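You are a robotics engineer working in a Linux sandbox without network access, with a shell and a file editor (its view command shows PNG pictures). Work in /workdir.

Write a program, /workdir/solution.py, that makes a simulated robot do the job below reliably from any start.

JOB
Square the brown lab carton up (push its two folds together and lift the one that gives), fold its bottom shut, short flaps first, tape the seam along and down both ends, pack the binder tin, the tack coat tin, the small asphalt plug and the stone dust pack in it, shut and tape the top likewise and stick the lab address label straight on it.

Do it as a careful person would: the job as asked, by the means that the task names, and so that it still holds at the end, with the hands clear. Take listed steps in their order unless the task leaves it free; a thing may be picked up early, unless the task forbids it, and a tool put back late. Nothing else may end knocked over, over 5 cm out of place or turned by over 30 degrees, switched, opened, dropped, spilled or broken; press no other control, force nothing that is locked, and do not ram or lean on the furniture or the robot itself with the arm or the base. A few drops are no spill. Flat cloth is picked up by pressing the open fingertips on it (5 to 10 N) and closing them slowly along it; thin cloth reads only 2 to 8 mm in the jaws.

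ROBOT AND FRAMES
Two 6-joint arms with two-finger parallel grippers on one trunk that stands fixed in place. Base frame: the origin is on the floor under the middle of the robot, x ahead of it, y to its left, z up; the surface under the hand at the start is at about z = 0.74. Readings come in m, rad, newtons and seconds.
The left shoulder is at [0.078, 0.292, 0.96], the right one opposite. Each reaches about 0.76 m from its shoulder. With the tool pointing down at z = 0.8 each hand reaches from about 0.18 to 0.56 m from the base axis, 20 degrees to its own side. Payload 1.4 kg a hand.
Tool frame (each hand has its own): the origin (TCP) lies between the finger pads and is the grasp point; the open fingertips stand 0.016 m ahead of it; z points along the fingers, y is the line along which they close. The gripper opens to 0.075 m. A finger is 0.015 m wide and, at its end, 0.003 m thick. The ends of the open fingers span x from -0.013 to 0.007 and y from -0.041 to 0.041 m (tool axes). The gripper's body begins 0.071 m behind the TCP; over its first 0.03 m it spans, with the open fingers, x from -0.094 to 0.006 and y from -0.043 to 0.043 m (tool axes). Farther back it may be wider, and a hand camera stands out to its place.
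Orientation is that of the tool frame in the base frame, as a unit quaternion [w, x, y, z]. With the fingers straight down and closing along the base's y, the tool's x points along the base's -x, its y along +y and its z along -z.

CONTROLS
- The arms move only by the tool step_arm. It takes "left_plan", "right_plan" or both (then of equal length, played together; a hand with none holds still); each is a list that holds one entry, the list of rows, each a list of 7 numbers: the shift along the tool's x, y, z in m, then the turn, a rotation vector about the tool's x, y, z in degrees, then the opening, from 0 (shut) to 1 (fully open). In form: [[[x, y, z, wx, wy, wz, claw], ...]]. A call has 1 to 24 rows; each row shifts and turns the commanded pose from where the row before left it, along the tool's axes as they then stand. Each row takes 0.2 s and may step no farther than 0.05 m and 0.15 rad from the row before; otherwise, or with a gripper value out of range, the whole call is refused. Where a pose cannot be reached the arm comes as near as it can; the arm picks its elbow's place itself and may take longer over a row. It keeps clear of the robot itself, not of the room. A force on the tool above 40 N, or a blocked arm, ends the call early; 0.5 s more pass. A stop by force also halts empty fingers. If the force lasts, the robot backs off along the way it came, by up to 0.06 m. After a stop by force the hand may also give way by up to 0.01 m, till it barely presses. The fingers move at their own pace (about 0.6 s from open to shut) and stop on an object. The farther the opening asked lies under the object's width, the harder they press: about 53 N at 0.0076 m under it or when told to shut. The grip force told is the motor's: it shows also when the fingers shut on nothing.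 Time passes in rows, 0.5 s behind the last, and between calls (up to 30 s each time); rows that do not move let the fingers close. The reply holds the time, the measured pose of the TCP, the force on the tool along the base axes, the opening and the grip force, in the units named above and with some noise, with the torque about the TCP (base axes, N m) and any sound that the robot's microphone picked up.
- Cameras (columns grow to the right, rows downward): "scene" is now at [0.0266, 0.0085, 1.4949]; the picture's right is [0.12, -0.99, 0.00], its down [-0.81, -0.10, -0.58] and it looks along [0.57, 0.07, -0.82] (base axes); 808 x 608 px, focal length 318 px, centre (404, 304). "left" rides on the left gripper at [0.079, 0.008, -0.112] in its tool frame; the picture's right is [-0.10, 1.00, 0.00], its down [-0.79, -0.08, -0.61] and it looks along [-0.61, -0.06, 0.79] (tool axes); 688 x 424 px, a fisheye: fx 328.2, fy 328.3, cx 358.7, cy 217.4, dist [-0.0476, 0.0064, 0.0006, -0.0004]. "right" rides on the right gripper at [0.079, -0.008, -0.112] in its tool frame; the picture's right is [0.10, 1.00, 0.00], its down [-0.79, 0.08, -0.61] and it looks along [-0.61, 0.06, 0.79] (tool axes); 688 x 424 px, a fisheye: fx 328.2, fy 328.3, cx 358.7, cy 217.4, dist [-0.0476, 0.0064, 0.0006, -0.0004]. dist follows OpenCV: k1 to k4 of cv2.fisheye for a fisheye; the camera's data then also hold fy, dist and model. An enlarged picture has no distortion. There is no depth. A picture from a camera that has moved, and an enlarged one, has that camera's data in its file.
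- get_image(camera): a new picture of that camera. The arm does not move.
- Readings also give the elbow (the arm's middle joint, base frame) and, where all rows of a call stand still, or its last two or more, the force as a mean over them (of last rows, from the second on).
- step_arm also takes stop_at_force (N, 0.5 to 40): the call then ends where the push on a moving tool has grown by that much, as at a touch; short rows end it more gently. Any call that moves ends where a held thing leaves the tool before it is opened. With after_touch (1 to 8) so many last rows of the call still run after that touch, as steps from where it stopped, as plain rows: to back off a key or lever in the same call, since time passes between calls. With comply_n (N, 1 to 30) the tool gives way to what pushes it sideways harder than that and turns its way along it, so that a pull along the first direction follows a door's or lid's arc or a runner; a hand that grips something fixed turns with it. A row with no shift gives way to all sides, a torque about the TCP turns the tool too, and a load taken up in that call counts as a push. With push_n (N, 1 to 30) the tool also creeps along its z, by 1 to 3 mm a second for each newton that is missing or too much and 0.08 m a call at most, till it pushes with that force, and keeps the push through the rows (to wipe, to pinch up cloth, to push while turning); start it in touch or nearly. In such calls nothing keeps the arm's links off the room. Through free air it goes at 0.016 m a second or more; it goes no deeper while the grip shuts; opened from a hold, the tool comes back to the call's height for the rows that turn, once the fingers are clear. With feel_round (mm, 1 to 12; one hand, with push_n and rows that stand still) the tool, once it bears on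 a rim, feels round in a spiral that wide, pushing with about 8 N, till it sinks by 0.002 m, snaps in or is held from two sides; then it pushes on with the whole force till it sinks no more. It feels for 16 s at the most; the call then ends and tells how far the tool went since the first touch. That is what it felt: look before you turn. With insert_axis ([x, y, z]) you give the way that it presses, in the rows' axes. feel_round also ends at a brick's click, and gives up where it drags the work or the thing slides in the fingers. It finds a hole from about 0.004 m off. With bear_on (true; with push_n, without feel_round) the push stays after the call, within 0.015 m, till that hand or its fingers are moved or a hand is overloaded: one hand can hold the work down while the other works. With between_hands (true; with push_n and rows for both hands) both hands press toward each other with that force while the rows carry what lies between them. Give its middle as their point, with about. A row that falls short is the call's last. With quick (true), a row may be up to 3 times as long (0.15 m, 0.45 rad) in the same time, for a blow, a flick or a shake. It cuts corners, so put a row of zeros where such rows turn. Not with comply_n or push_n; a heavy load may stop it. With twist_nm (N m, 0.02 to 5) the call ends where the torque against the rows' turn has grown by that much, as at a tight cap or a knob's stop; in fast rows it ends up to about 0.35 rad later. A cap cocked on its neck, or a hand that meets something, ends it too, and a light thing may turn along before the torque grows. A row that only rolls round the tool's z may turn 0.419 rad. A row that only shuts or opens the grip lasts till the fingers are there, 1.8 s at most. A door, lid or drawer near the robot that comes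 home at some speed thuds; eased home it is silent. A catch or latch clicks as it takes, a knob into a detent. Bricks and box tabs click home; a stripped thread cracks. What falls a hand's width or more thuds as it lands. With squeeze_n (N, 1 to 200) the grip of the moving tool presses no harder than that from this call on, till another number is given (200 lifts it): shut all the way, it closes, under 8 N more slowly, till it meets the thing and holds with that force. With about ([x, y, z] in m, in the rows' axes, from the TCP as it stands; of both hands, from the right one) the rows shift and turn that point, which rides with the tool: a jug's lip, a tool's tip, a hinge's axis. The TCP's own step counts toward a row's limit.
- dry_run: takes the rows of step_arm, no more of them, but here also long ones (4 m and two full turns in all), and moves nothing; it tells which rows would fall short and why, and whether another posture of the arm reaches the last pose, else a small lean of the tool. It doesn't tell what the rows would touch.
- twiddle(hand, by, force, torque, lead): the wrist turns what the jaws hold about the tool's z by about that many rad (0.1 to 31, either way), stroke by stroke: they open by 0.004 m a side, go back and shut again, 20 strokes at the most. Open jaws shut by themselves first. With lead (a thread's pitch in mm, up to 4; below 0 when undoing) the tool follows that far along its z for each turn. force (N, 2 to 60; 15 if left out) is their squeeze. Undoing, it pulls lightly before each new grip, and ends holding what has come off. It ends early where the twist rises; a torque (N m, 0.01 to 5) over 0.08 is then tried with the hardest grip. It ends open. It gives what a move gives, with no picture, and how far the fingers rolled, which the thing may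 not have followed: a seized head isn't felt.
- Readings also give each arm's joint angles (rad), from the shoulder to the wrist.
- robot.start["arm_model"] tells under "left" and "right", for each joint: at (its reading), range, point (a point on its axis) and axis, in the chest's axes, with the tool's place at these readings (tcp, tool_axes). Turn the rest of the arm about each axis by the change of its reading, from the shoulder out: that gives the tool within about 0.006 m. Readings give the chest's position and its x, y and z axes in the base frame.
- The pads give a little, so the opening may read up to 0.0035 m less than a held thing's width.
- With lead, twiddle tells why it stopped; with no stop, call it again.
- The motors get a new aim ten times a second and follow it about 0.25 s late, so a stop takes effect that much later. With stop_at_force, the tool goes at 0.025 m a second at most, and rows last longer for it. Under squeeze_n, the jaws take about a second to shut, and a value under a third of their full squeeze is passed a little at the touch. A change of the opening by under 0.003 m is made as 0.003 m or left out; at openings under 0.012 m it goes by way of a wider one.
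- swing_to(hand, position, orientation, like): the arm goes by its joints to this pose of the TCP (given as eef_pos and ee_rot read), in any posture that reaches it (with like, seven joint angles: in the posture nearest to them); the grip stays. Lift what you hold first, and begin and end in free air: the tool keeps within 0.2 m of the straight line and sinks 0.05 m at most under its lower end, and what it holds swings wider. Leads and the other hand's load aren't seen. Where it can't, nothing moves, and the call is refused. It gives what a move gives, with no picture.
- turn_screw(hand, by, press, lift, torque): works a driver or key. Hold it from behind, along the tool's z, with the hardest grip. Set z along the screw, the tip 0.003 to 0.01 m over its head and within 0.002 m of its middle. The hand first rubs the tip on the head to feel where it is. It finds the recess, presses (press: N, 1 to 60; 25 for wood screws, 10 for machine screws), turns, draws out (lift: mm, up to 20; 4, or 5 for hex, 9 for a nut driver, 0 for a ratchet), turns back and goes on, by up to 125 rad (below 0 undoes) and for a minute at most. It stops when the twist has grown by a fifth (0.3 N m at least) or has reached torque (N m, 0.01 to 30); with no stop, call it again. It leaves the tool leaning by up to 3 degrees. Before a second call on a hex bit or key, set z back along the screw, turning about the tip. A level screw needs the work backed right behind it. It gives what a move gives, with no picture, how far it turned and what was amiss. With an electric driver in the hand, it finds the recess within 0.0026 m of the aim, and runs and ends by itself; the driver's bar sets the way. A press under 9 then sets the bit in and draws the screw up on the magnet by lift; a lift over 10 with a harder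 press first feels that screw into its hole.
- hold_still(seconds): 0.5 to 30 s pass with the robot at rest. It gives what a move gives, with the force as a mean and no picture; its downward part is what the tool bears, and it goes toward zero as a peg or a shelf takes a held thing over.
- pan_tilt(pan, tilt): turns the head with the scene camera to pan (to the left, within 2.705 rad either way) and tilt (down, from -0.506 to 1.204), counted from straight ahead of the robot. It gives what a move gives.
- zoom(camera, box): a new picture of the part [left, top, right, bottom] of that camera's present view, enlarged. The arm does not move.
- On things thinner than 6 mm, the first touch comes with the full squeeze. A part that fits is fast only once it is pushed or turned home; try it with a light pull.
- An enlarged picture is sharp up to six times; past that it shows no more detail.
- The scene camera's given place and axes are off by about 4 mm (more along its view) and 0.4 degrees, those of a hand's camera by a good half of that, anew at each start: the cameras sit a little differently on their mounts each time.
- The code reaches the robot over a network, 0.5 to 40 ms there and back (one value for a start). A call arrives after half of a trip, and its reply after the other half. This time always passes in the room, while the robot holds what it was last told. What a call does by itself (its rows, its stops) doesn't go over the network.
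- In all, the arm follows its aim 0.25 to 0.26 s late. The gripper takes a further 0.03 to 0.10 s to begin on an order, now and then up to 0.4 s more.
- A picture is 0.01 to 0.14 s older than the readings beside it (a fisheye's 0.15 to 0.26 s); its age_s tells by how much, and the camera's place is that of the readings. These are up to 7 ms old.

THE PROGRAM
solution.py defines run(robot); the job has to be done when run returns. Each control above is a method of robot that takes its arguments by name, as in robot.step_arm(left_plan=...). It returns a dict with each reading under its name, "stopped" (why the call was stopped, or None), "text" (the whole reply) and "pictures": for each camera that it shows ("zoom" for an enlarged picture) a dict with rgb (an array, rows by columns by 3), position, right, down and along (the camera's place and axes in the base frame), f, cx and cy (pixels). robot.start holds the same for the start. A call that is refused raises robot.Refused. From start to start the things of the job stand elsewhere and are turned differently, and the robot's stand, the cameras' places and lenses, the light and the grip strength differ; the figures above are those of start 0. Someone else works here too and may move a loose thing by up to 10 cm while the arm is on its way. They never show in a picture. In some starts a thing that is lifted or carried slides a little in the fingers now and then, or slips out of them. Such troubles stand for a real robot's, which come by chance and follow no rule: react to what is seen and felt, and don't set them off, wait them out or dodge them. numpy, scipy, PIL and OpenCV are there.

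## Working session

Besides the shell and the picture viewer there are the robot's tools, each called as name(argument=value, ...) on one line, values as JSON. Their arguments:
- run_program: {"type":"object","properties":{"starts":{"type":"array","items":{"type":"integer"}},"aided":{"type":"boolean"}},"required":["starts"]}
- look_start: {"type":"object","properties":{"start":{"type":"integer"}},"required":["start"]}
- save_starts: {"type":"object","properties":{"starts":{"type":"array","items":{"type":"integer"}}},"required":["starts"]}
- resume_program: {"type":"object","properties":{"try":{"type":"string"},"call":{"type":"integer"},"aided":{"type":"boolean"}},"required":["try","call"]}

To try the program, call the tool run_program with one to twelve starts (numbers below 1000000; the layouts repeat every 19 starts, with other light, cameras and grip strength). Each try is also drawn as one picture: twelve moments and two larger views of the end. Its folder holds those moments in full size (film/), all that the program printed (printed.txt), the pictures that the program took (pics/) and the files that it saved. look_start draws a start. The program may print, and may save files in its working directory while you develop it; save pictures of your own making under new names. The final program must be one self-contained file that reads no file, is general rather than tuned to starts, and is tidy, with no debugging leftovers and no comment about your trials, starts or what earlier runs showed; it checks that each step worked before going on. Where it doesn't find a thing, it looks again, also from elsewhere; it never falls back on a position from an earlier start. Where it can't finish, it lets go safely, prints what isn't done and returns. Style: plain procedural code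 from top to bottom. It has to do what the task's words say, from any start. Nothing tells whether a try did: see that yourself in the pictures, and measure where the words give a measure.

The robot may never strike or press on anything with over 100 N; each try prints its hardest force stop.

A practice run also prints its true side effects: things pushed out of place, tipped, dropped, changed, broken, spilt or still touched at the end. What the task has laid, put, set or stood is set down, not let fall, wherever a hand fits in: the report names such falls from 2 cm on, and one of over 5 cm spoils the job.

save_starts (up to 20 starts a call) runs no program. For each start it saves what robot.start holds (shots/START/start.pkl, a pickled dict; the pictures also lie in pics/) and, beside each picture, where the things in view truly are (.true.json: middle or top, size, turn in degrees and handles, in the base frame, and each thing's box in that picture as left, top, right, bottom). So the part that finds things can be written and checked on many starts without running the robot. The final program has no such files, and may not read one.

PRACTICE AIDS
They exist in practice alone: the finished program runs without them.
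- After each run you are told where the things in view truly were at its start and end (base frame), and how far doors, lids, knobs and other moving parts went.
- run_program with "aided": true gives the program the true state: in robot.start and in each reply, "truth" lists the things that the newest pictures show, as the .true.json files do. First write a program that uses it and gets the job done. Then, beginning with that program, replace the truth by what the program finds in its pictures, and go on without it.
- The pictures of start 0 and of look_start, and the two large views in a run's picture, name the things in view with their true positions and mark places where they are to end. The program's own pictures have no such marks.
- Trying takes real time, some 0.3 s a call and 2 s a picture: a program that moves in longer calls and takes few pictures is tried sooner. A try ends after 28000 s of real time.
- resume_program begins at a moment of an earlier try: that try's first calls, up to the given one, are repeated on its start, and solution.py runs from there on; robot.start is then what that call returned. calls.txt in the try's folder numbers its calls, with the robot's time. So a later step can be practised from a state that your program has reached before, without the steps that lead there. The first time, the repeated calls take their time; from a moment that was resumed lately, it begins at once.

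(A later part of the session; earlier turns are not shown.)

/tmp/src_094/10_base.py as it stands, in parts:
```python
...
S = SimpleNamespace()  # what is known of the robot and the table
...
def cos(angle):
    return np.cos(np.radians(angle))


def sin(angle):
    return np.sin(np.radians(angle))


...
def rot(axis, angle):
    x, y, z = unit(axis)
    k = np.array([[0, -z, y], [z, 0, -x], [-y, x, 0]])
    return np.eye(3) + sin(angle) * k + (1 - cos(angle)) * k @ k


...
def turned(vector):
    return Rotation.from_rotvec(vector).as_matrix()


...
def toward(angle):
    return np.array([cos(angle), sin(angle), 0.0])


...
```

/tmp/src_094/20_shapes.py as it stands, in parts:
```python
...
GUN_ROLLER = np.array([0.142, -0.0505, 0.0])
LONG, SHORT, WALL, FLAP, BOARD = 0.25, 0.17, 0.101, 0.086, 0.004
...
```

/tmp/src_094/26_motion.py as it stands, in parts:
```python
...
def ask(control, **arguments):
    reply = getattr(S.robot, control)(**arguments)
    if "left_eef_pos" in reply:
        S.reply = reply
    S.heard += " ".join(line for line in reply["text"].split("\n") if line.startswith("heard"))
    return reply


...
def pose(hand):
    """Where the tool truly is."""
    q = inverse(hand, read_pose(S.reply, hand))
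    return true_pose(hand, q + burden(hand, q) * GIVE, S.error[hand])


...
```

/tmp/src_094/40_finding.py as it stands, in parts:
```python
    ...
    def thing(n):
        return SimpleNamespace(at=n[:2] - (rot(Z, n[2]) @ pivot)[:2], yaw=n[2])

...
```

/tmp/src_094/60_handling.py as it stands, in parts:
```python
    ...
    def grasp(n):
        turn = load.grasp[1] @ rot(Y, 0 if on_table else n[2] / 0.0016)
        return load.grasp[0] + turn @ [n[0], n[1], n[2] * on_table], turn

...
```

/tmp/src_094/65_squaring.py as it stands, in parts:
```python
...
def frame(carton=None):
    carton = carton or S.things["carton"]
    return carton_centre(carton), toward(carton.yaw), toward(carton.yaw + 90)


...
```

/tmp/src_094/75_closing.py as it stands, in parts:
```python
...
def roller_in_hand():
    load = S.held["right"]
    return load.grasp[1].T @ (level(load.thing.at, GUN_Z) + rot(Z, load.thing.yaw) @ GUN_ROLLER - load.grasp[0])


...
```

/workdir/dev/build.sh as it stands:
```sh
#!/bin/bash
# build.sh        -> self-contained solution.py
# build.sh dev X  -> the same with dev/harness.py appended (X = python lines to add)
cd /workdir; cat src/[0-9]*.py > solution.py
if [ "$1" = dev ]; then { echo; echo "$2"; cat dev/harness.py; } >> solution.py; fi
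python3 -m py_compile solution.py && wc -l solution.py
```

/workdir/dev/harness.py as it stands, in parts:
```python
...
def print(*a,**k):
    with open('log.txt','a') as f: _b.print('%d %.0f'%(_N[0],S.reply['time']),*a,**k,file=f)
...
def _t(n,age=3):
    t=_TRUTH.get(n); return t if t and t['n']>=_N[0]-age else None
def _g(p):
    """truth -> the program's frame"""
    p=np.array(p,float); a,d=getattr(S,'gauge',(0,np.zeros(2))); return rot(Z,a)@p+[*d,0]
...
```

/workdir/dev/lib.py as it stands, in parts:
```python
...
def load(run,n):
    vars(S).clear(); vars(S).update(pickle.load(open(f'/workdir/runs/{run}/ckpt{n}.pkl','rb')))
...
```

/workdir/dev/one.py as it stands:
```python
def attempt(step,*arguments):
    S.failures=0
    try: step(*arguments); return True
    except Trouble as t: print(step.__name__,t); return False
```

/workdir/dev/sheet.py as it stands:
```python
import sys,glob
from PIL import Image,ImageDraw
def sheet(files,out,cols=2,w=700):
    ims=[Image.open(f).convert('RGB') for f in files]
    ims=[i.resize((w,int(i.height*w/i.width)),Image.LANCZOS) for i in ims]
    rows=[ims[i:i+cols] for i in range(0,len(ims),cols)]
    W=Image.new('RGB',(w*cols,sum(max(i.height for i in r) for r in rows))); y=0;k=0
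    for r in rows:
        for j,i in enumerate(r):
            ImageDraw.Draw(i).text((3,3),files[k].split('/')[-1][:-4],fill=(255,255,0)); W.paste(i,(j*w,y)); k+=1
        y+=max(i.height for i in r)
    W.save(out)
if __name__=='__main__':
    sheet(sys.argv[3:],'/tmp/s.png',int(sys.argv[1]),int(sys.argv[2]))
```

```bash
cd /workdir; for d in runs/089* runs/090* runs/091*; do [ -f $d/log.txt ] && echo "$(basename $d) $(grep 'regauge\|tape_seam:' $d/log.txt | grep -v ' t[012] ' | sed -E 's/.*\] +([-0-9.]+) (t[0-9.]+|None).*(snap|rip| )$/\2(\1)\3/; s/.*tape_seam: (.{18}).*/[\1]/; s/rip//; s/snap/!/' | tr '\n' ' ')"; done | cut -c1-260
```

```text
089_start152 t91(2.2)  t89(0.3) t87(-0.5) t89(-1.2) [the gun does not l] t91(2.9)! t88(-0.5) t87(0.1) t89(-1.4) t91(1.1)! t91(3.6)! t88(-0.6) t87(-0.2) t89(-1.1) t91(0.8)! 
089_start153 t91(2.9)  t88(0.0) t87(-0.6) t89(-1.1) t91(1.5)! t92(3.4)! t88(-0.3) t87(-0.2) t89(-1.7) t91(1.4)! 
089_start155 t91(2.2)  t88(-0.2) t87(-0.3) t89(-1.1) t91(1.3)! t91(3.0)! t88(-0.4) t86(-0.5) t88(-0.9) t90(0.8)! 
089_start158 t92(3.4)  t88(-0.5) t87(0.1) t90(-1.2) t90(0.9)! 
089_start159 t91(2.6)  t89(0.1) t87(-0.4) t89(-1.1) t91(0.9)! t91(2.3)! t89(0.3) t87(-0.2) t89(-1.7) t92(2.3)! 
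089_start160 t91(2.3)  t89(-0.2) t87(-0.1) t88(-1.2) t91(1.0)! t90(2.6)! t88(-0.4) t86(-0.1) t88(-1.5) t91(1.5)! 
089_start161 t92(2.7)  t89(-0.7) t88(0.0) t89(-1.2) t92(1.2)! t91(2.7)! t89(-0.3) t88(-0.3) t89(-1.3) t92(1.1)! 
089_start163 t91(3.5)  t87(-0.6) t86(-0.0) t89(-1.1) t90(0.8)! 
089_start164 t91(2.5)  t89(-0.6) t87(-0.0)! t88(-1.1) t90(1.3)! [the seam is not ta] t91(2.3)! t89(-0.2) t87(-0.1) t89(-1.3) t91(1.2)! 644 1165   regauge [ 6.1  3.  -0.3] 2.8 t91 heard: !heard: thud t88(-0.5) t87(-0.0) t88(-1.6) t91(1.6)! 
089_start166 t91(3.1)  t89(-0.2) t87(-0.2) t89(-1.4) t91(1.2)! t91(3.1)! t88(-0.3) t87(-0.0) t89(-1.1) t90(1.3)! 
089_start167 t92(3.3)  t89(-0.2) t88(-0.6) t89(-0.7) [the move was stopp] t92(3.4)! t89(-0.5) t88(-0.5) t89(-0.9) t91(1.0)! 
089_start169 t92(2.3)  t90(-0.1) t89(-0.6) t89(-1.1) t92(1.2)! t92(2.7)! t89(-0.3) t88(-0.4) t89(-1.6) t92(1.1)! 
090_start167 
091_start173 t91(3.9)  t88(-0.1) t86(-0.4) t89(-0.8) t90(1.0)! t92(3.8)! t89(-0.3) t87(-0.1) t89(-1.4) t91(1.2)! 
091_start175 t91(2.5)  t88(-0.3) t86(-0.3) t89(-1.1) t90(1.1)! [the seam is not ta] t91(2.5)! t88(-0.5) t86(0.0) t89(-1.3) t91(1.2)! t91(3.2)! t88(-0.1) t86(-0.5) t88(-1.2) t90(1.2)! 
091_start176 t92(2.2)  t89(-0.1) t87(-0.7) [the move was stopp] t91(2.0)! t89(0.1) t87(-0.3) t89(-1.0) t91(0.9)! t93(4.5)! t89(-0.2) t87(-0.2) [the move was stopp] t91(2.1)! t89(0.2) t87(-0.5) t89(-1.6) t92(1.6)! 
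091_start177 t92(3.6)  t88(0.1) t86(-0.4) t90(-0.9) t90(1.2)! t94(6.6)! t87(-0.4) t86(-0.3) t90(-1.5) t90(1.3)! 
091_start180 t92(3.8)  t89(-0.6) t88(-0.2) t89(-1.4) t91(1.2)! t92(3.9)! t88(-0.3) t87(-0.4) t89(-1.2) t91(1.1)! 
091_start181 t92(3.2)  t89(-0.4) t88(-0.1) t89(-1.3) t91(1.1)! t92(4.1)! t88(-0.2) t87(-0.3) t89(-1.6) t91(1.4)! 
091_start182 t91(3.4)  t88(-0.3) t87(-0.1) t89(-1.1) t90(1.8)! t91(3.5)! t87(-0.4) t86(0.1) t89(-1.5) t90(1.4)! 
091_start183 t91(2.5)  t89(-0.4) t87(-0.3) t89(-1.1) t92(1.2)! t91(3.0)! t88(-1.1) t87(-0.1) t89(-1.3) t91(1.3)! 
091_start184 t92(2.7)  t90(-0.2) t88(-0.1) t89(-1.2) t92(0.8)! t92(3.1)! t89(-0.2) t88(-0.6) t89(-1.4) t92(1.3)! 
091_start186 t92(3.3)  t89(-0.2) t88(-0.4) t89(-1.0) t91(1.1)! [the move was stopp] t92(3.8)! t88(-0.3) t87(-0.2) t89(-1.7) t90(1.5)! 
091_start187 t90(2.6)  t88(-0.5) t86(-0.2) t88(-1.3) t90(1.3)! t90(2.8)! t88(-0.2) t86(-0.3) t88(-1.4) t90(1.4)! 
091_start189 t92(2.4)  t90(-0.4) t88(-0.4) t89(-1.1) t92(1.2)! t92(3.4)! t89(-0.4) t88(-0.6) t89(-1.2) t92(1.4)! 
```

```bash
cd /workdir; ls runs/094_start2*/tail_*scene_True.png | wc -l; python3 dev/sheet.py 5 400 $(ls runs/094_start2*/tail_*scene_True.png | head -20)
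```

```text
19
```

View /tmp/s.png

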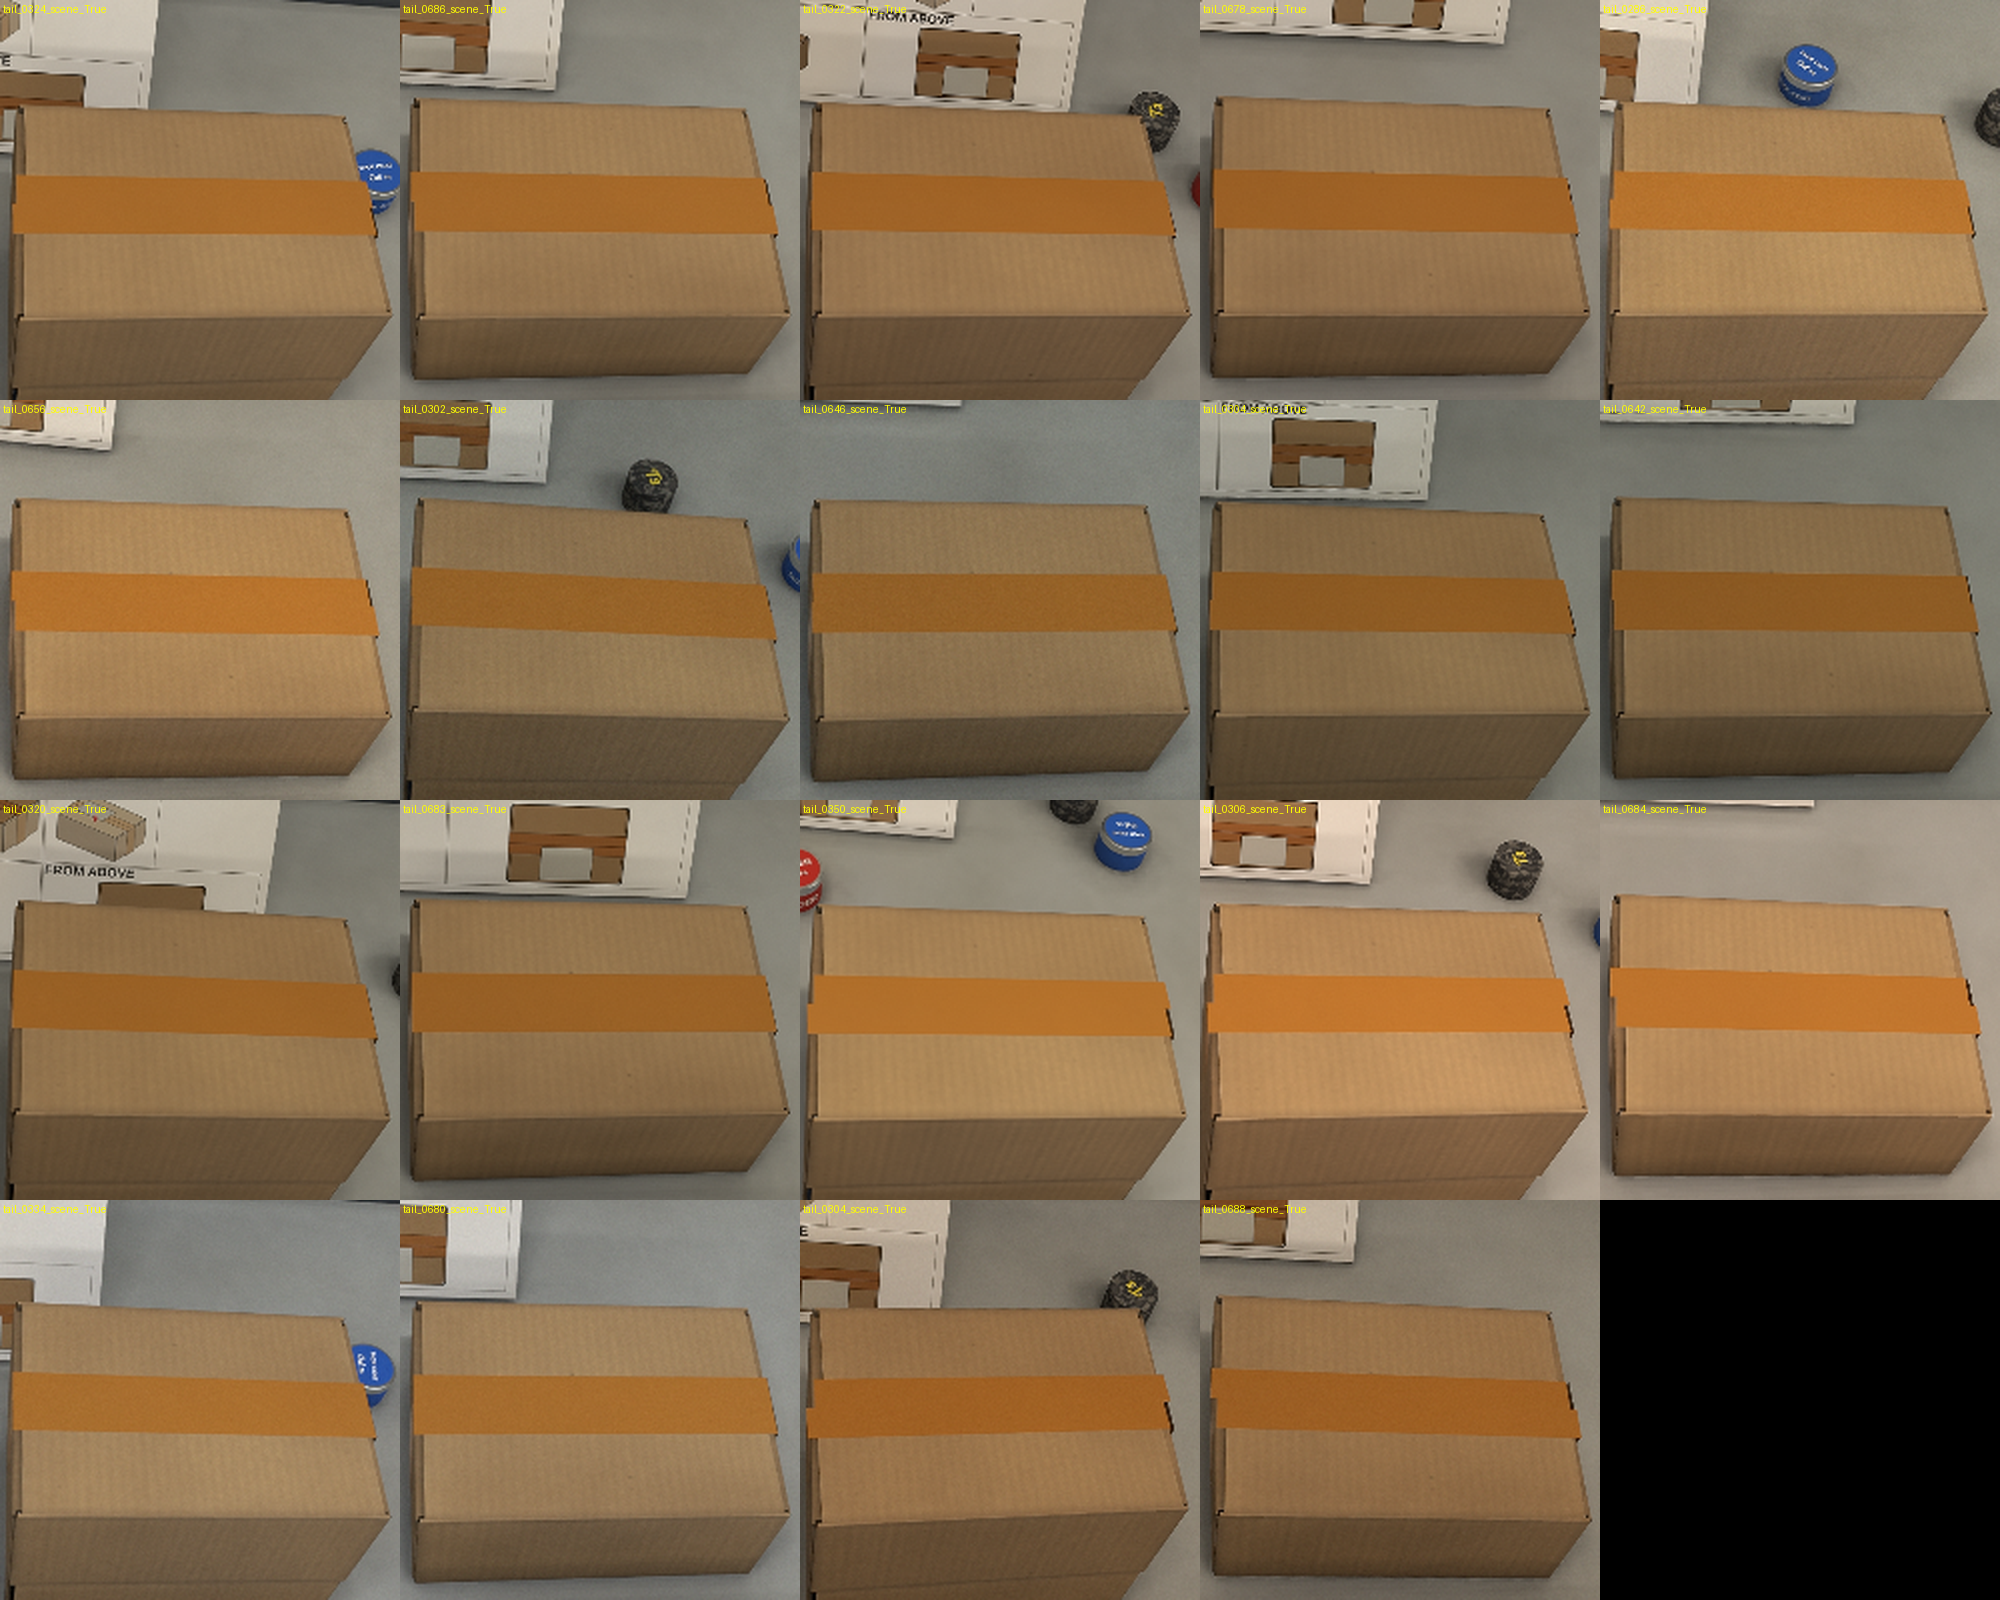

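```bash
cd /workdir; cat > dev/lateral.py <<'E'
"""lateral.py RUN...: true sideways offset of the roller from the seam at each regauge"""
import sys,glob,pickle,numpy as np
def records(d):
    f=open(d+'/rec.pkl','rb')
    while True:
        try: yield pickle.load(f)
        except EOFError: return
for pat in sys.argv[1:]:
  for d in sorted(glob.glob('/workdir/runs/%s*'%pat)):
    try: recs=list(records(d))
    except Exception as e: continue
    c=None; out=[]; sounds=''
    for r in recs:
        T={t['name']:t for t in r['truth'] or []}
        g=lambda n:T.get(('brown lab carton '+n).strip())
        if g('inside top'): c=(np.array(g('inside top')['centre']),g('inside top')['yaw'])
        w=[a for a,_ in r['where']]
        if 'tape_seam' in w:
            for l in r['text']:
                if l.startswith('heard'): sounds+='r'*l.count('rip')+'!'*l.count('snap')
        if 'regauge_gun' in w and 'tape_seam' in w and (t:=T.get('red tape gun')):
            if t['tilt']<45: out.append('\n     '); sounds=''; continue
            p=np.array(t['centre']); a=np.radians(c[1]+90); v=np.array([np.cos(a),np.sin(a),0])
            lever=p[2]-(c[0][2]+0.02 if c[0][2]>0.85 else 0.857)
            out.append('%s [%+.0f %+.0f t%d]'%(sounds,(p-c[0])@v*1000,((p-c[0])@v-lever*np.cos(np.radians(t['tilt'])))*1000,t['tilt'])); sounds=''
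    print(d[-12:],*out)
E
python3 - <<'E'
import pickle
f=open('/workdir/runs/095_start202/rec.pkl','rb')
while True:
    r=pickle.load(f)
    if r['n']==356:
        for t in r['truth']:
            if 'gun' in t['name'] or 'inside' in t['name']: print(t)
        break
E
python3 dev/lateral.py 095 089 091 | cut -c1-140
```

```text
095_start202
091_start173
091_start175
091_start176
091_start177
091_start180
091_start181
091_start182
091_start183
091_start184
091_start186
091_start187
091_start189Traceback (most recent call last):
  File "<stdin>", line 4, in <module>
EOFError: Ran out of input
```

```bash
cd /workdir; ls runs/091_start173/pics | sed -n 1,6p; ls runs/091_start173 | head -30 | tr '\n' ' '; sed -n '/^def read_pose/,/^def width/p' src/10_base.py | head -60; grep -n "GIVE\|STIFFNESS" src/*.py
```

```text
000_left.json
000_left.png
000_right.json
000_right.png
000_scene.json
000_scene.png
calib.pkl calls.txt ckpt0.pkl ckpt1.pkl ckpt10.pkl ckpt11.pkl ckpt12.pkl ckpt13.pkl ckpt14.pkl ckpt15.pkl ckpt16.pkl ckpt17.pkl ckpt18.pkl ckpt19.pkl ckpt2.pkl ckpt20.pkl ckpt21.pkl ckpt22.pkl ckpt3.pkl ckpt4.pkl ckpt5.pkl ckpt6.pkl ckpt7.pkl ckpt8.pkl ckpt9.pkl film film.png log.txt pics printed.txt src/10_base.py:102:STIFFNESS = np.array([80, 80, 80, 10, 10, 10.0])  # of the motors, N m per rad
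src/10_base.py:103:GIVE = np.array([0, 0.0015, 0.0015, 0.012, 0.012, 0.012])  # between motor and link, rad per N m
src/10_base.py:165:    return -9.81 * GIVE * (pivots[:, 0] * moments[:, 1] - pivots[:, 1] * moments[:, 0])
src/10_base.py:204:    bend = levers(hand, q, point) @ force * (1 / STIFFNESS + GIVE)
src/26_motion.py:34:    return true_pose(hand, q + burden(hand, q) * GIVE, S.error[hand])
src/26_motion.py:48:    q -= burden(hand, q) * (1 / STIFFNESS + GIVE)
```

```bash
cd /workdir; cat > dev/roller.py <<'E'
_play0=play
def play(paths,**k):
    r=_play0(paths,**k)
    st=_tb.extract_stack(); names=[f.name for f in st]
    if 'tape_seam' in names and 'roll' in names and S.held['right']:
        ask('get_image',camera='scene'); t,c=_t('red tape gun',0),_t('brown lab carton inside top',0)
        if not c: c=_TRUTH.get('brown lab carton inside top')
        load,(p,R)=S.held['right'],pose('right'); Rm=R@load.grasp[1].T@rot(Z,load.thing.yaw); centre,u,v=frame()
        model=(p+R@roller_in_hand()-centre); s='model %4.0f %4.0f %4.0f t%.1f'%(1000*model@u,1000*model@v,1000*(model[2]-WALL/2-BOARD),np.degrees(np.arccos(Rm[2,2])))
        if t and c:
            def f(w):
                Q=turned(w)@Rm; return [Q[2,2]-cos(t['tilt']),Q[:,0]@toward(t['yaw']+90),*(0.1*w)]
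            Q=turned(least_squares(f,np.zeros(3)).x)@Rm; ut,vt=toward(c['yaw']),toward(c['yaw']+90)
            d=np.array(t['centre'])+Q@GUN_ROLLER-np.array(c['centre'])
            s+=' | true %4.0f %4.0f t%d yawerr %.1f | carton err v %.1f yaw %.1f'%(1000*d@ut,1000*d@vt,t['tilt'],np.degrees(np.arcsin(Q[:,2]@ut)),1000*(centre-_g(c['centre']))@v,S.things['carton'].yaw-c['yaw']-getattr(S,'gauge',[0])[0])
        print('  roller',[f.lineno for f in st if f.name=='tape_seam'][0],s,'r'*r['text'].split('heard')[-1].count('rip')*('heard' in r['text'])+'!'*r['text'].count('snap'))
    return r
E
sed -n '/^def play/,/^def travel/p' src/26_motion.py; sed -n 20,52p src/26_motion.py
```

```text
def play(paths, **options):
    """Send a pose per row for each hand."""
    rows = {hand: [] for hand in paths}
    for k in range(max(map(len, paths.values()))):
        aims = {hand: eased(hand, path[min(k, len(path) - 1)]) for hand, path in paths.items()}
        goals = {hand: command(hand, aim) for hand, aim in aims.items()}
        count = max(rows_between(S.sent[hand], goal, 0.049, 0.148) for hand, goal in goals.items())
        for hand, goal in goals.items():
            (p, R), whole = S.sent[hand], S.sent[hand]
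            for q, Q in (between(whole, goal, (i + 1) / count) for i in range(count)):
                rows[hand].append([*(R.T @ (q - p)).tolist(), *np.degrees(rotvec(R.T @ Q)).tolist(), S.claw[hand] / OPEN])
                p, R = q, Q
            S.sent[hand], S.aim[hand] = goal, aims[hand]
    for k in range(0, max(map(len, rows.values())), 24):
        reply = ask("step_arm", **{hand + "_plan": [plan[k:k + 24]] for hand, plan in rows.items()}, **options)
        short = [line for line in reply["text"].split("\n") if "out of reach" in line or "would meet" in line]
        if reply["stopped"] or short:
            take_stock()
            raise Trouble(f"the move was stopped: {reply['stopped'] or short[0]}")


def move(ways, step=0.01, turn=0.08, **options):
    """Both hands in step, in straight lines through their lists of poses."""
    paths, last = {hand: [] for hand in ways}, dict(S.aim)
    for poses in zip(*ways.values()):
        count = max(rows_between(last[hand], goal, step, turn) for hand, goal in zip(ways, poses))
        for hand, goal in zip(ways, poses):
            paths[hand] += [between(last[hand], goal, (k + 1) / count) for k in range(count)]
            last[hand] = goal
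    play(paths, **options)


def together(*stops):
    """Ways for move() from poses that the hands are to pass at the same time."""
    return {hand: [stop[hand] for stop in stops] for hand in stops[0]}


def shift(hand, by, step=0.01):
    move({hand: [moved(S.aim[hand], by)]}, step)


def grip(hand, opening, **options):
    S.claw[hand] = opening
    play({hand: [S.aim[hand]] * 4}, **options)


def settle(goals, tolerance=0.0012):
    """Nudge the aims until the soft arms have truly got to these poses."""
    for _ in range(4):
        misses = {hand: (goal[0] - pose(hand)[0], goal[1] @ pose(hand)[1].T) for hand, goal in goals.items()}
        nudges = {hand: [(S.aim[hand][0] + way, turn @ S.aim[hand][1])] for hand, (way, turn) in misses.items()
                  if np.abs(way).max() > tolerance}
        if not nudges:
            return
        if max(np.linalg.norm(way) for way, _ in misses.values()) > 0.018:
            raise Trouble("a hand is held up")
        move(nudges, 0.02)


def travel(goals, opening=None):
    return np.array(reply[hand + "_eef_pos"]), Rotation.from_quat(np.roll(reply[hand + "_ee_rot"], -1)).as_matrix()


def burden(hand, q):
    """The torques that the load in a hand puts on the joints."""
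    if not S.held[hand]:
        return np.zeros(6)
    p, R = forward(hand, q)
    return -S.held[hand].weight * levers(hand, q, p + R @ S.held[hand].centre)[:, 2]


def pose(hand):
    """Where the tool truly is."""
    q = inverse(hand, read_pose(S.reply, hand))
    return true_pose(hand, q + burden(hand, q) * GIVE, S.error[hand])


def tip(hand):
    return tip_of(pose(hand))


def width(hand):
    return S.reply[hand + "_grip_width"]


def command(hand, aim):
    """What to ask of the robot for the tool to get to an aim; never a joint's end or a stretched elbow."""
    q = motor_angles(hand, aim)
    q -= burden(hand, q) * (1 / STIFFNESS + GIVE)
    q += max(0, FORE_BEND + 0.16 - q[2]) * np.array([0, -0.5, 1, -0.5, 0, 0])
    return forward(hand, np.clip(q, LOW + 0.01, HIGH - 0.01))
```

```bash
cd /workdir; dev/build.sh dev "LAST=12; CANT=0.0
$(cat dev/one.py)"; cat dev/roller.py >> solution.py; python3 -m py_compile solution.py
```

```text
2420 solution.py
```

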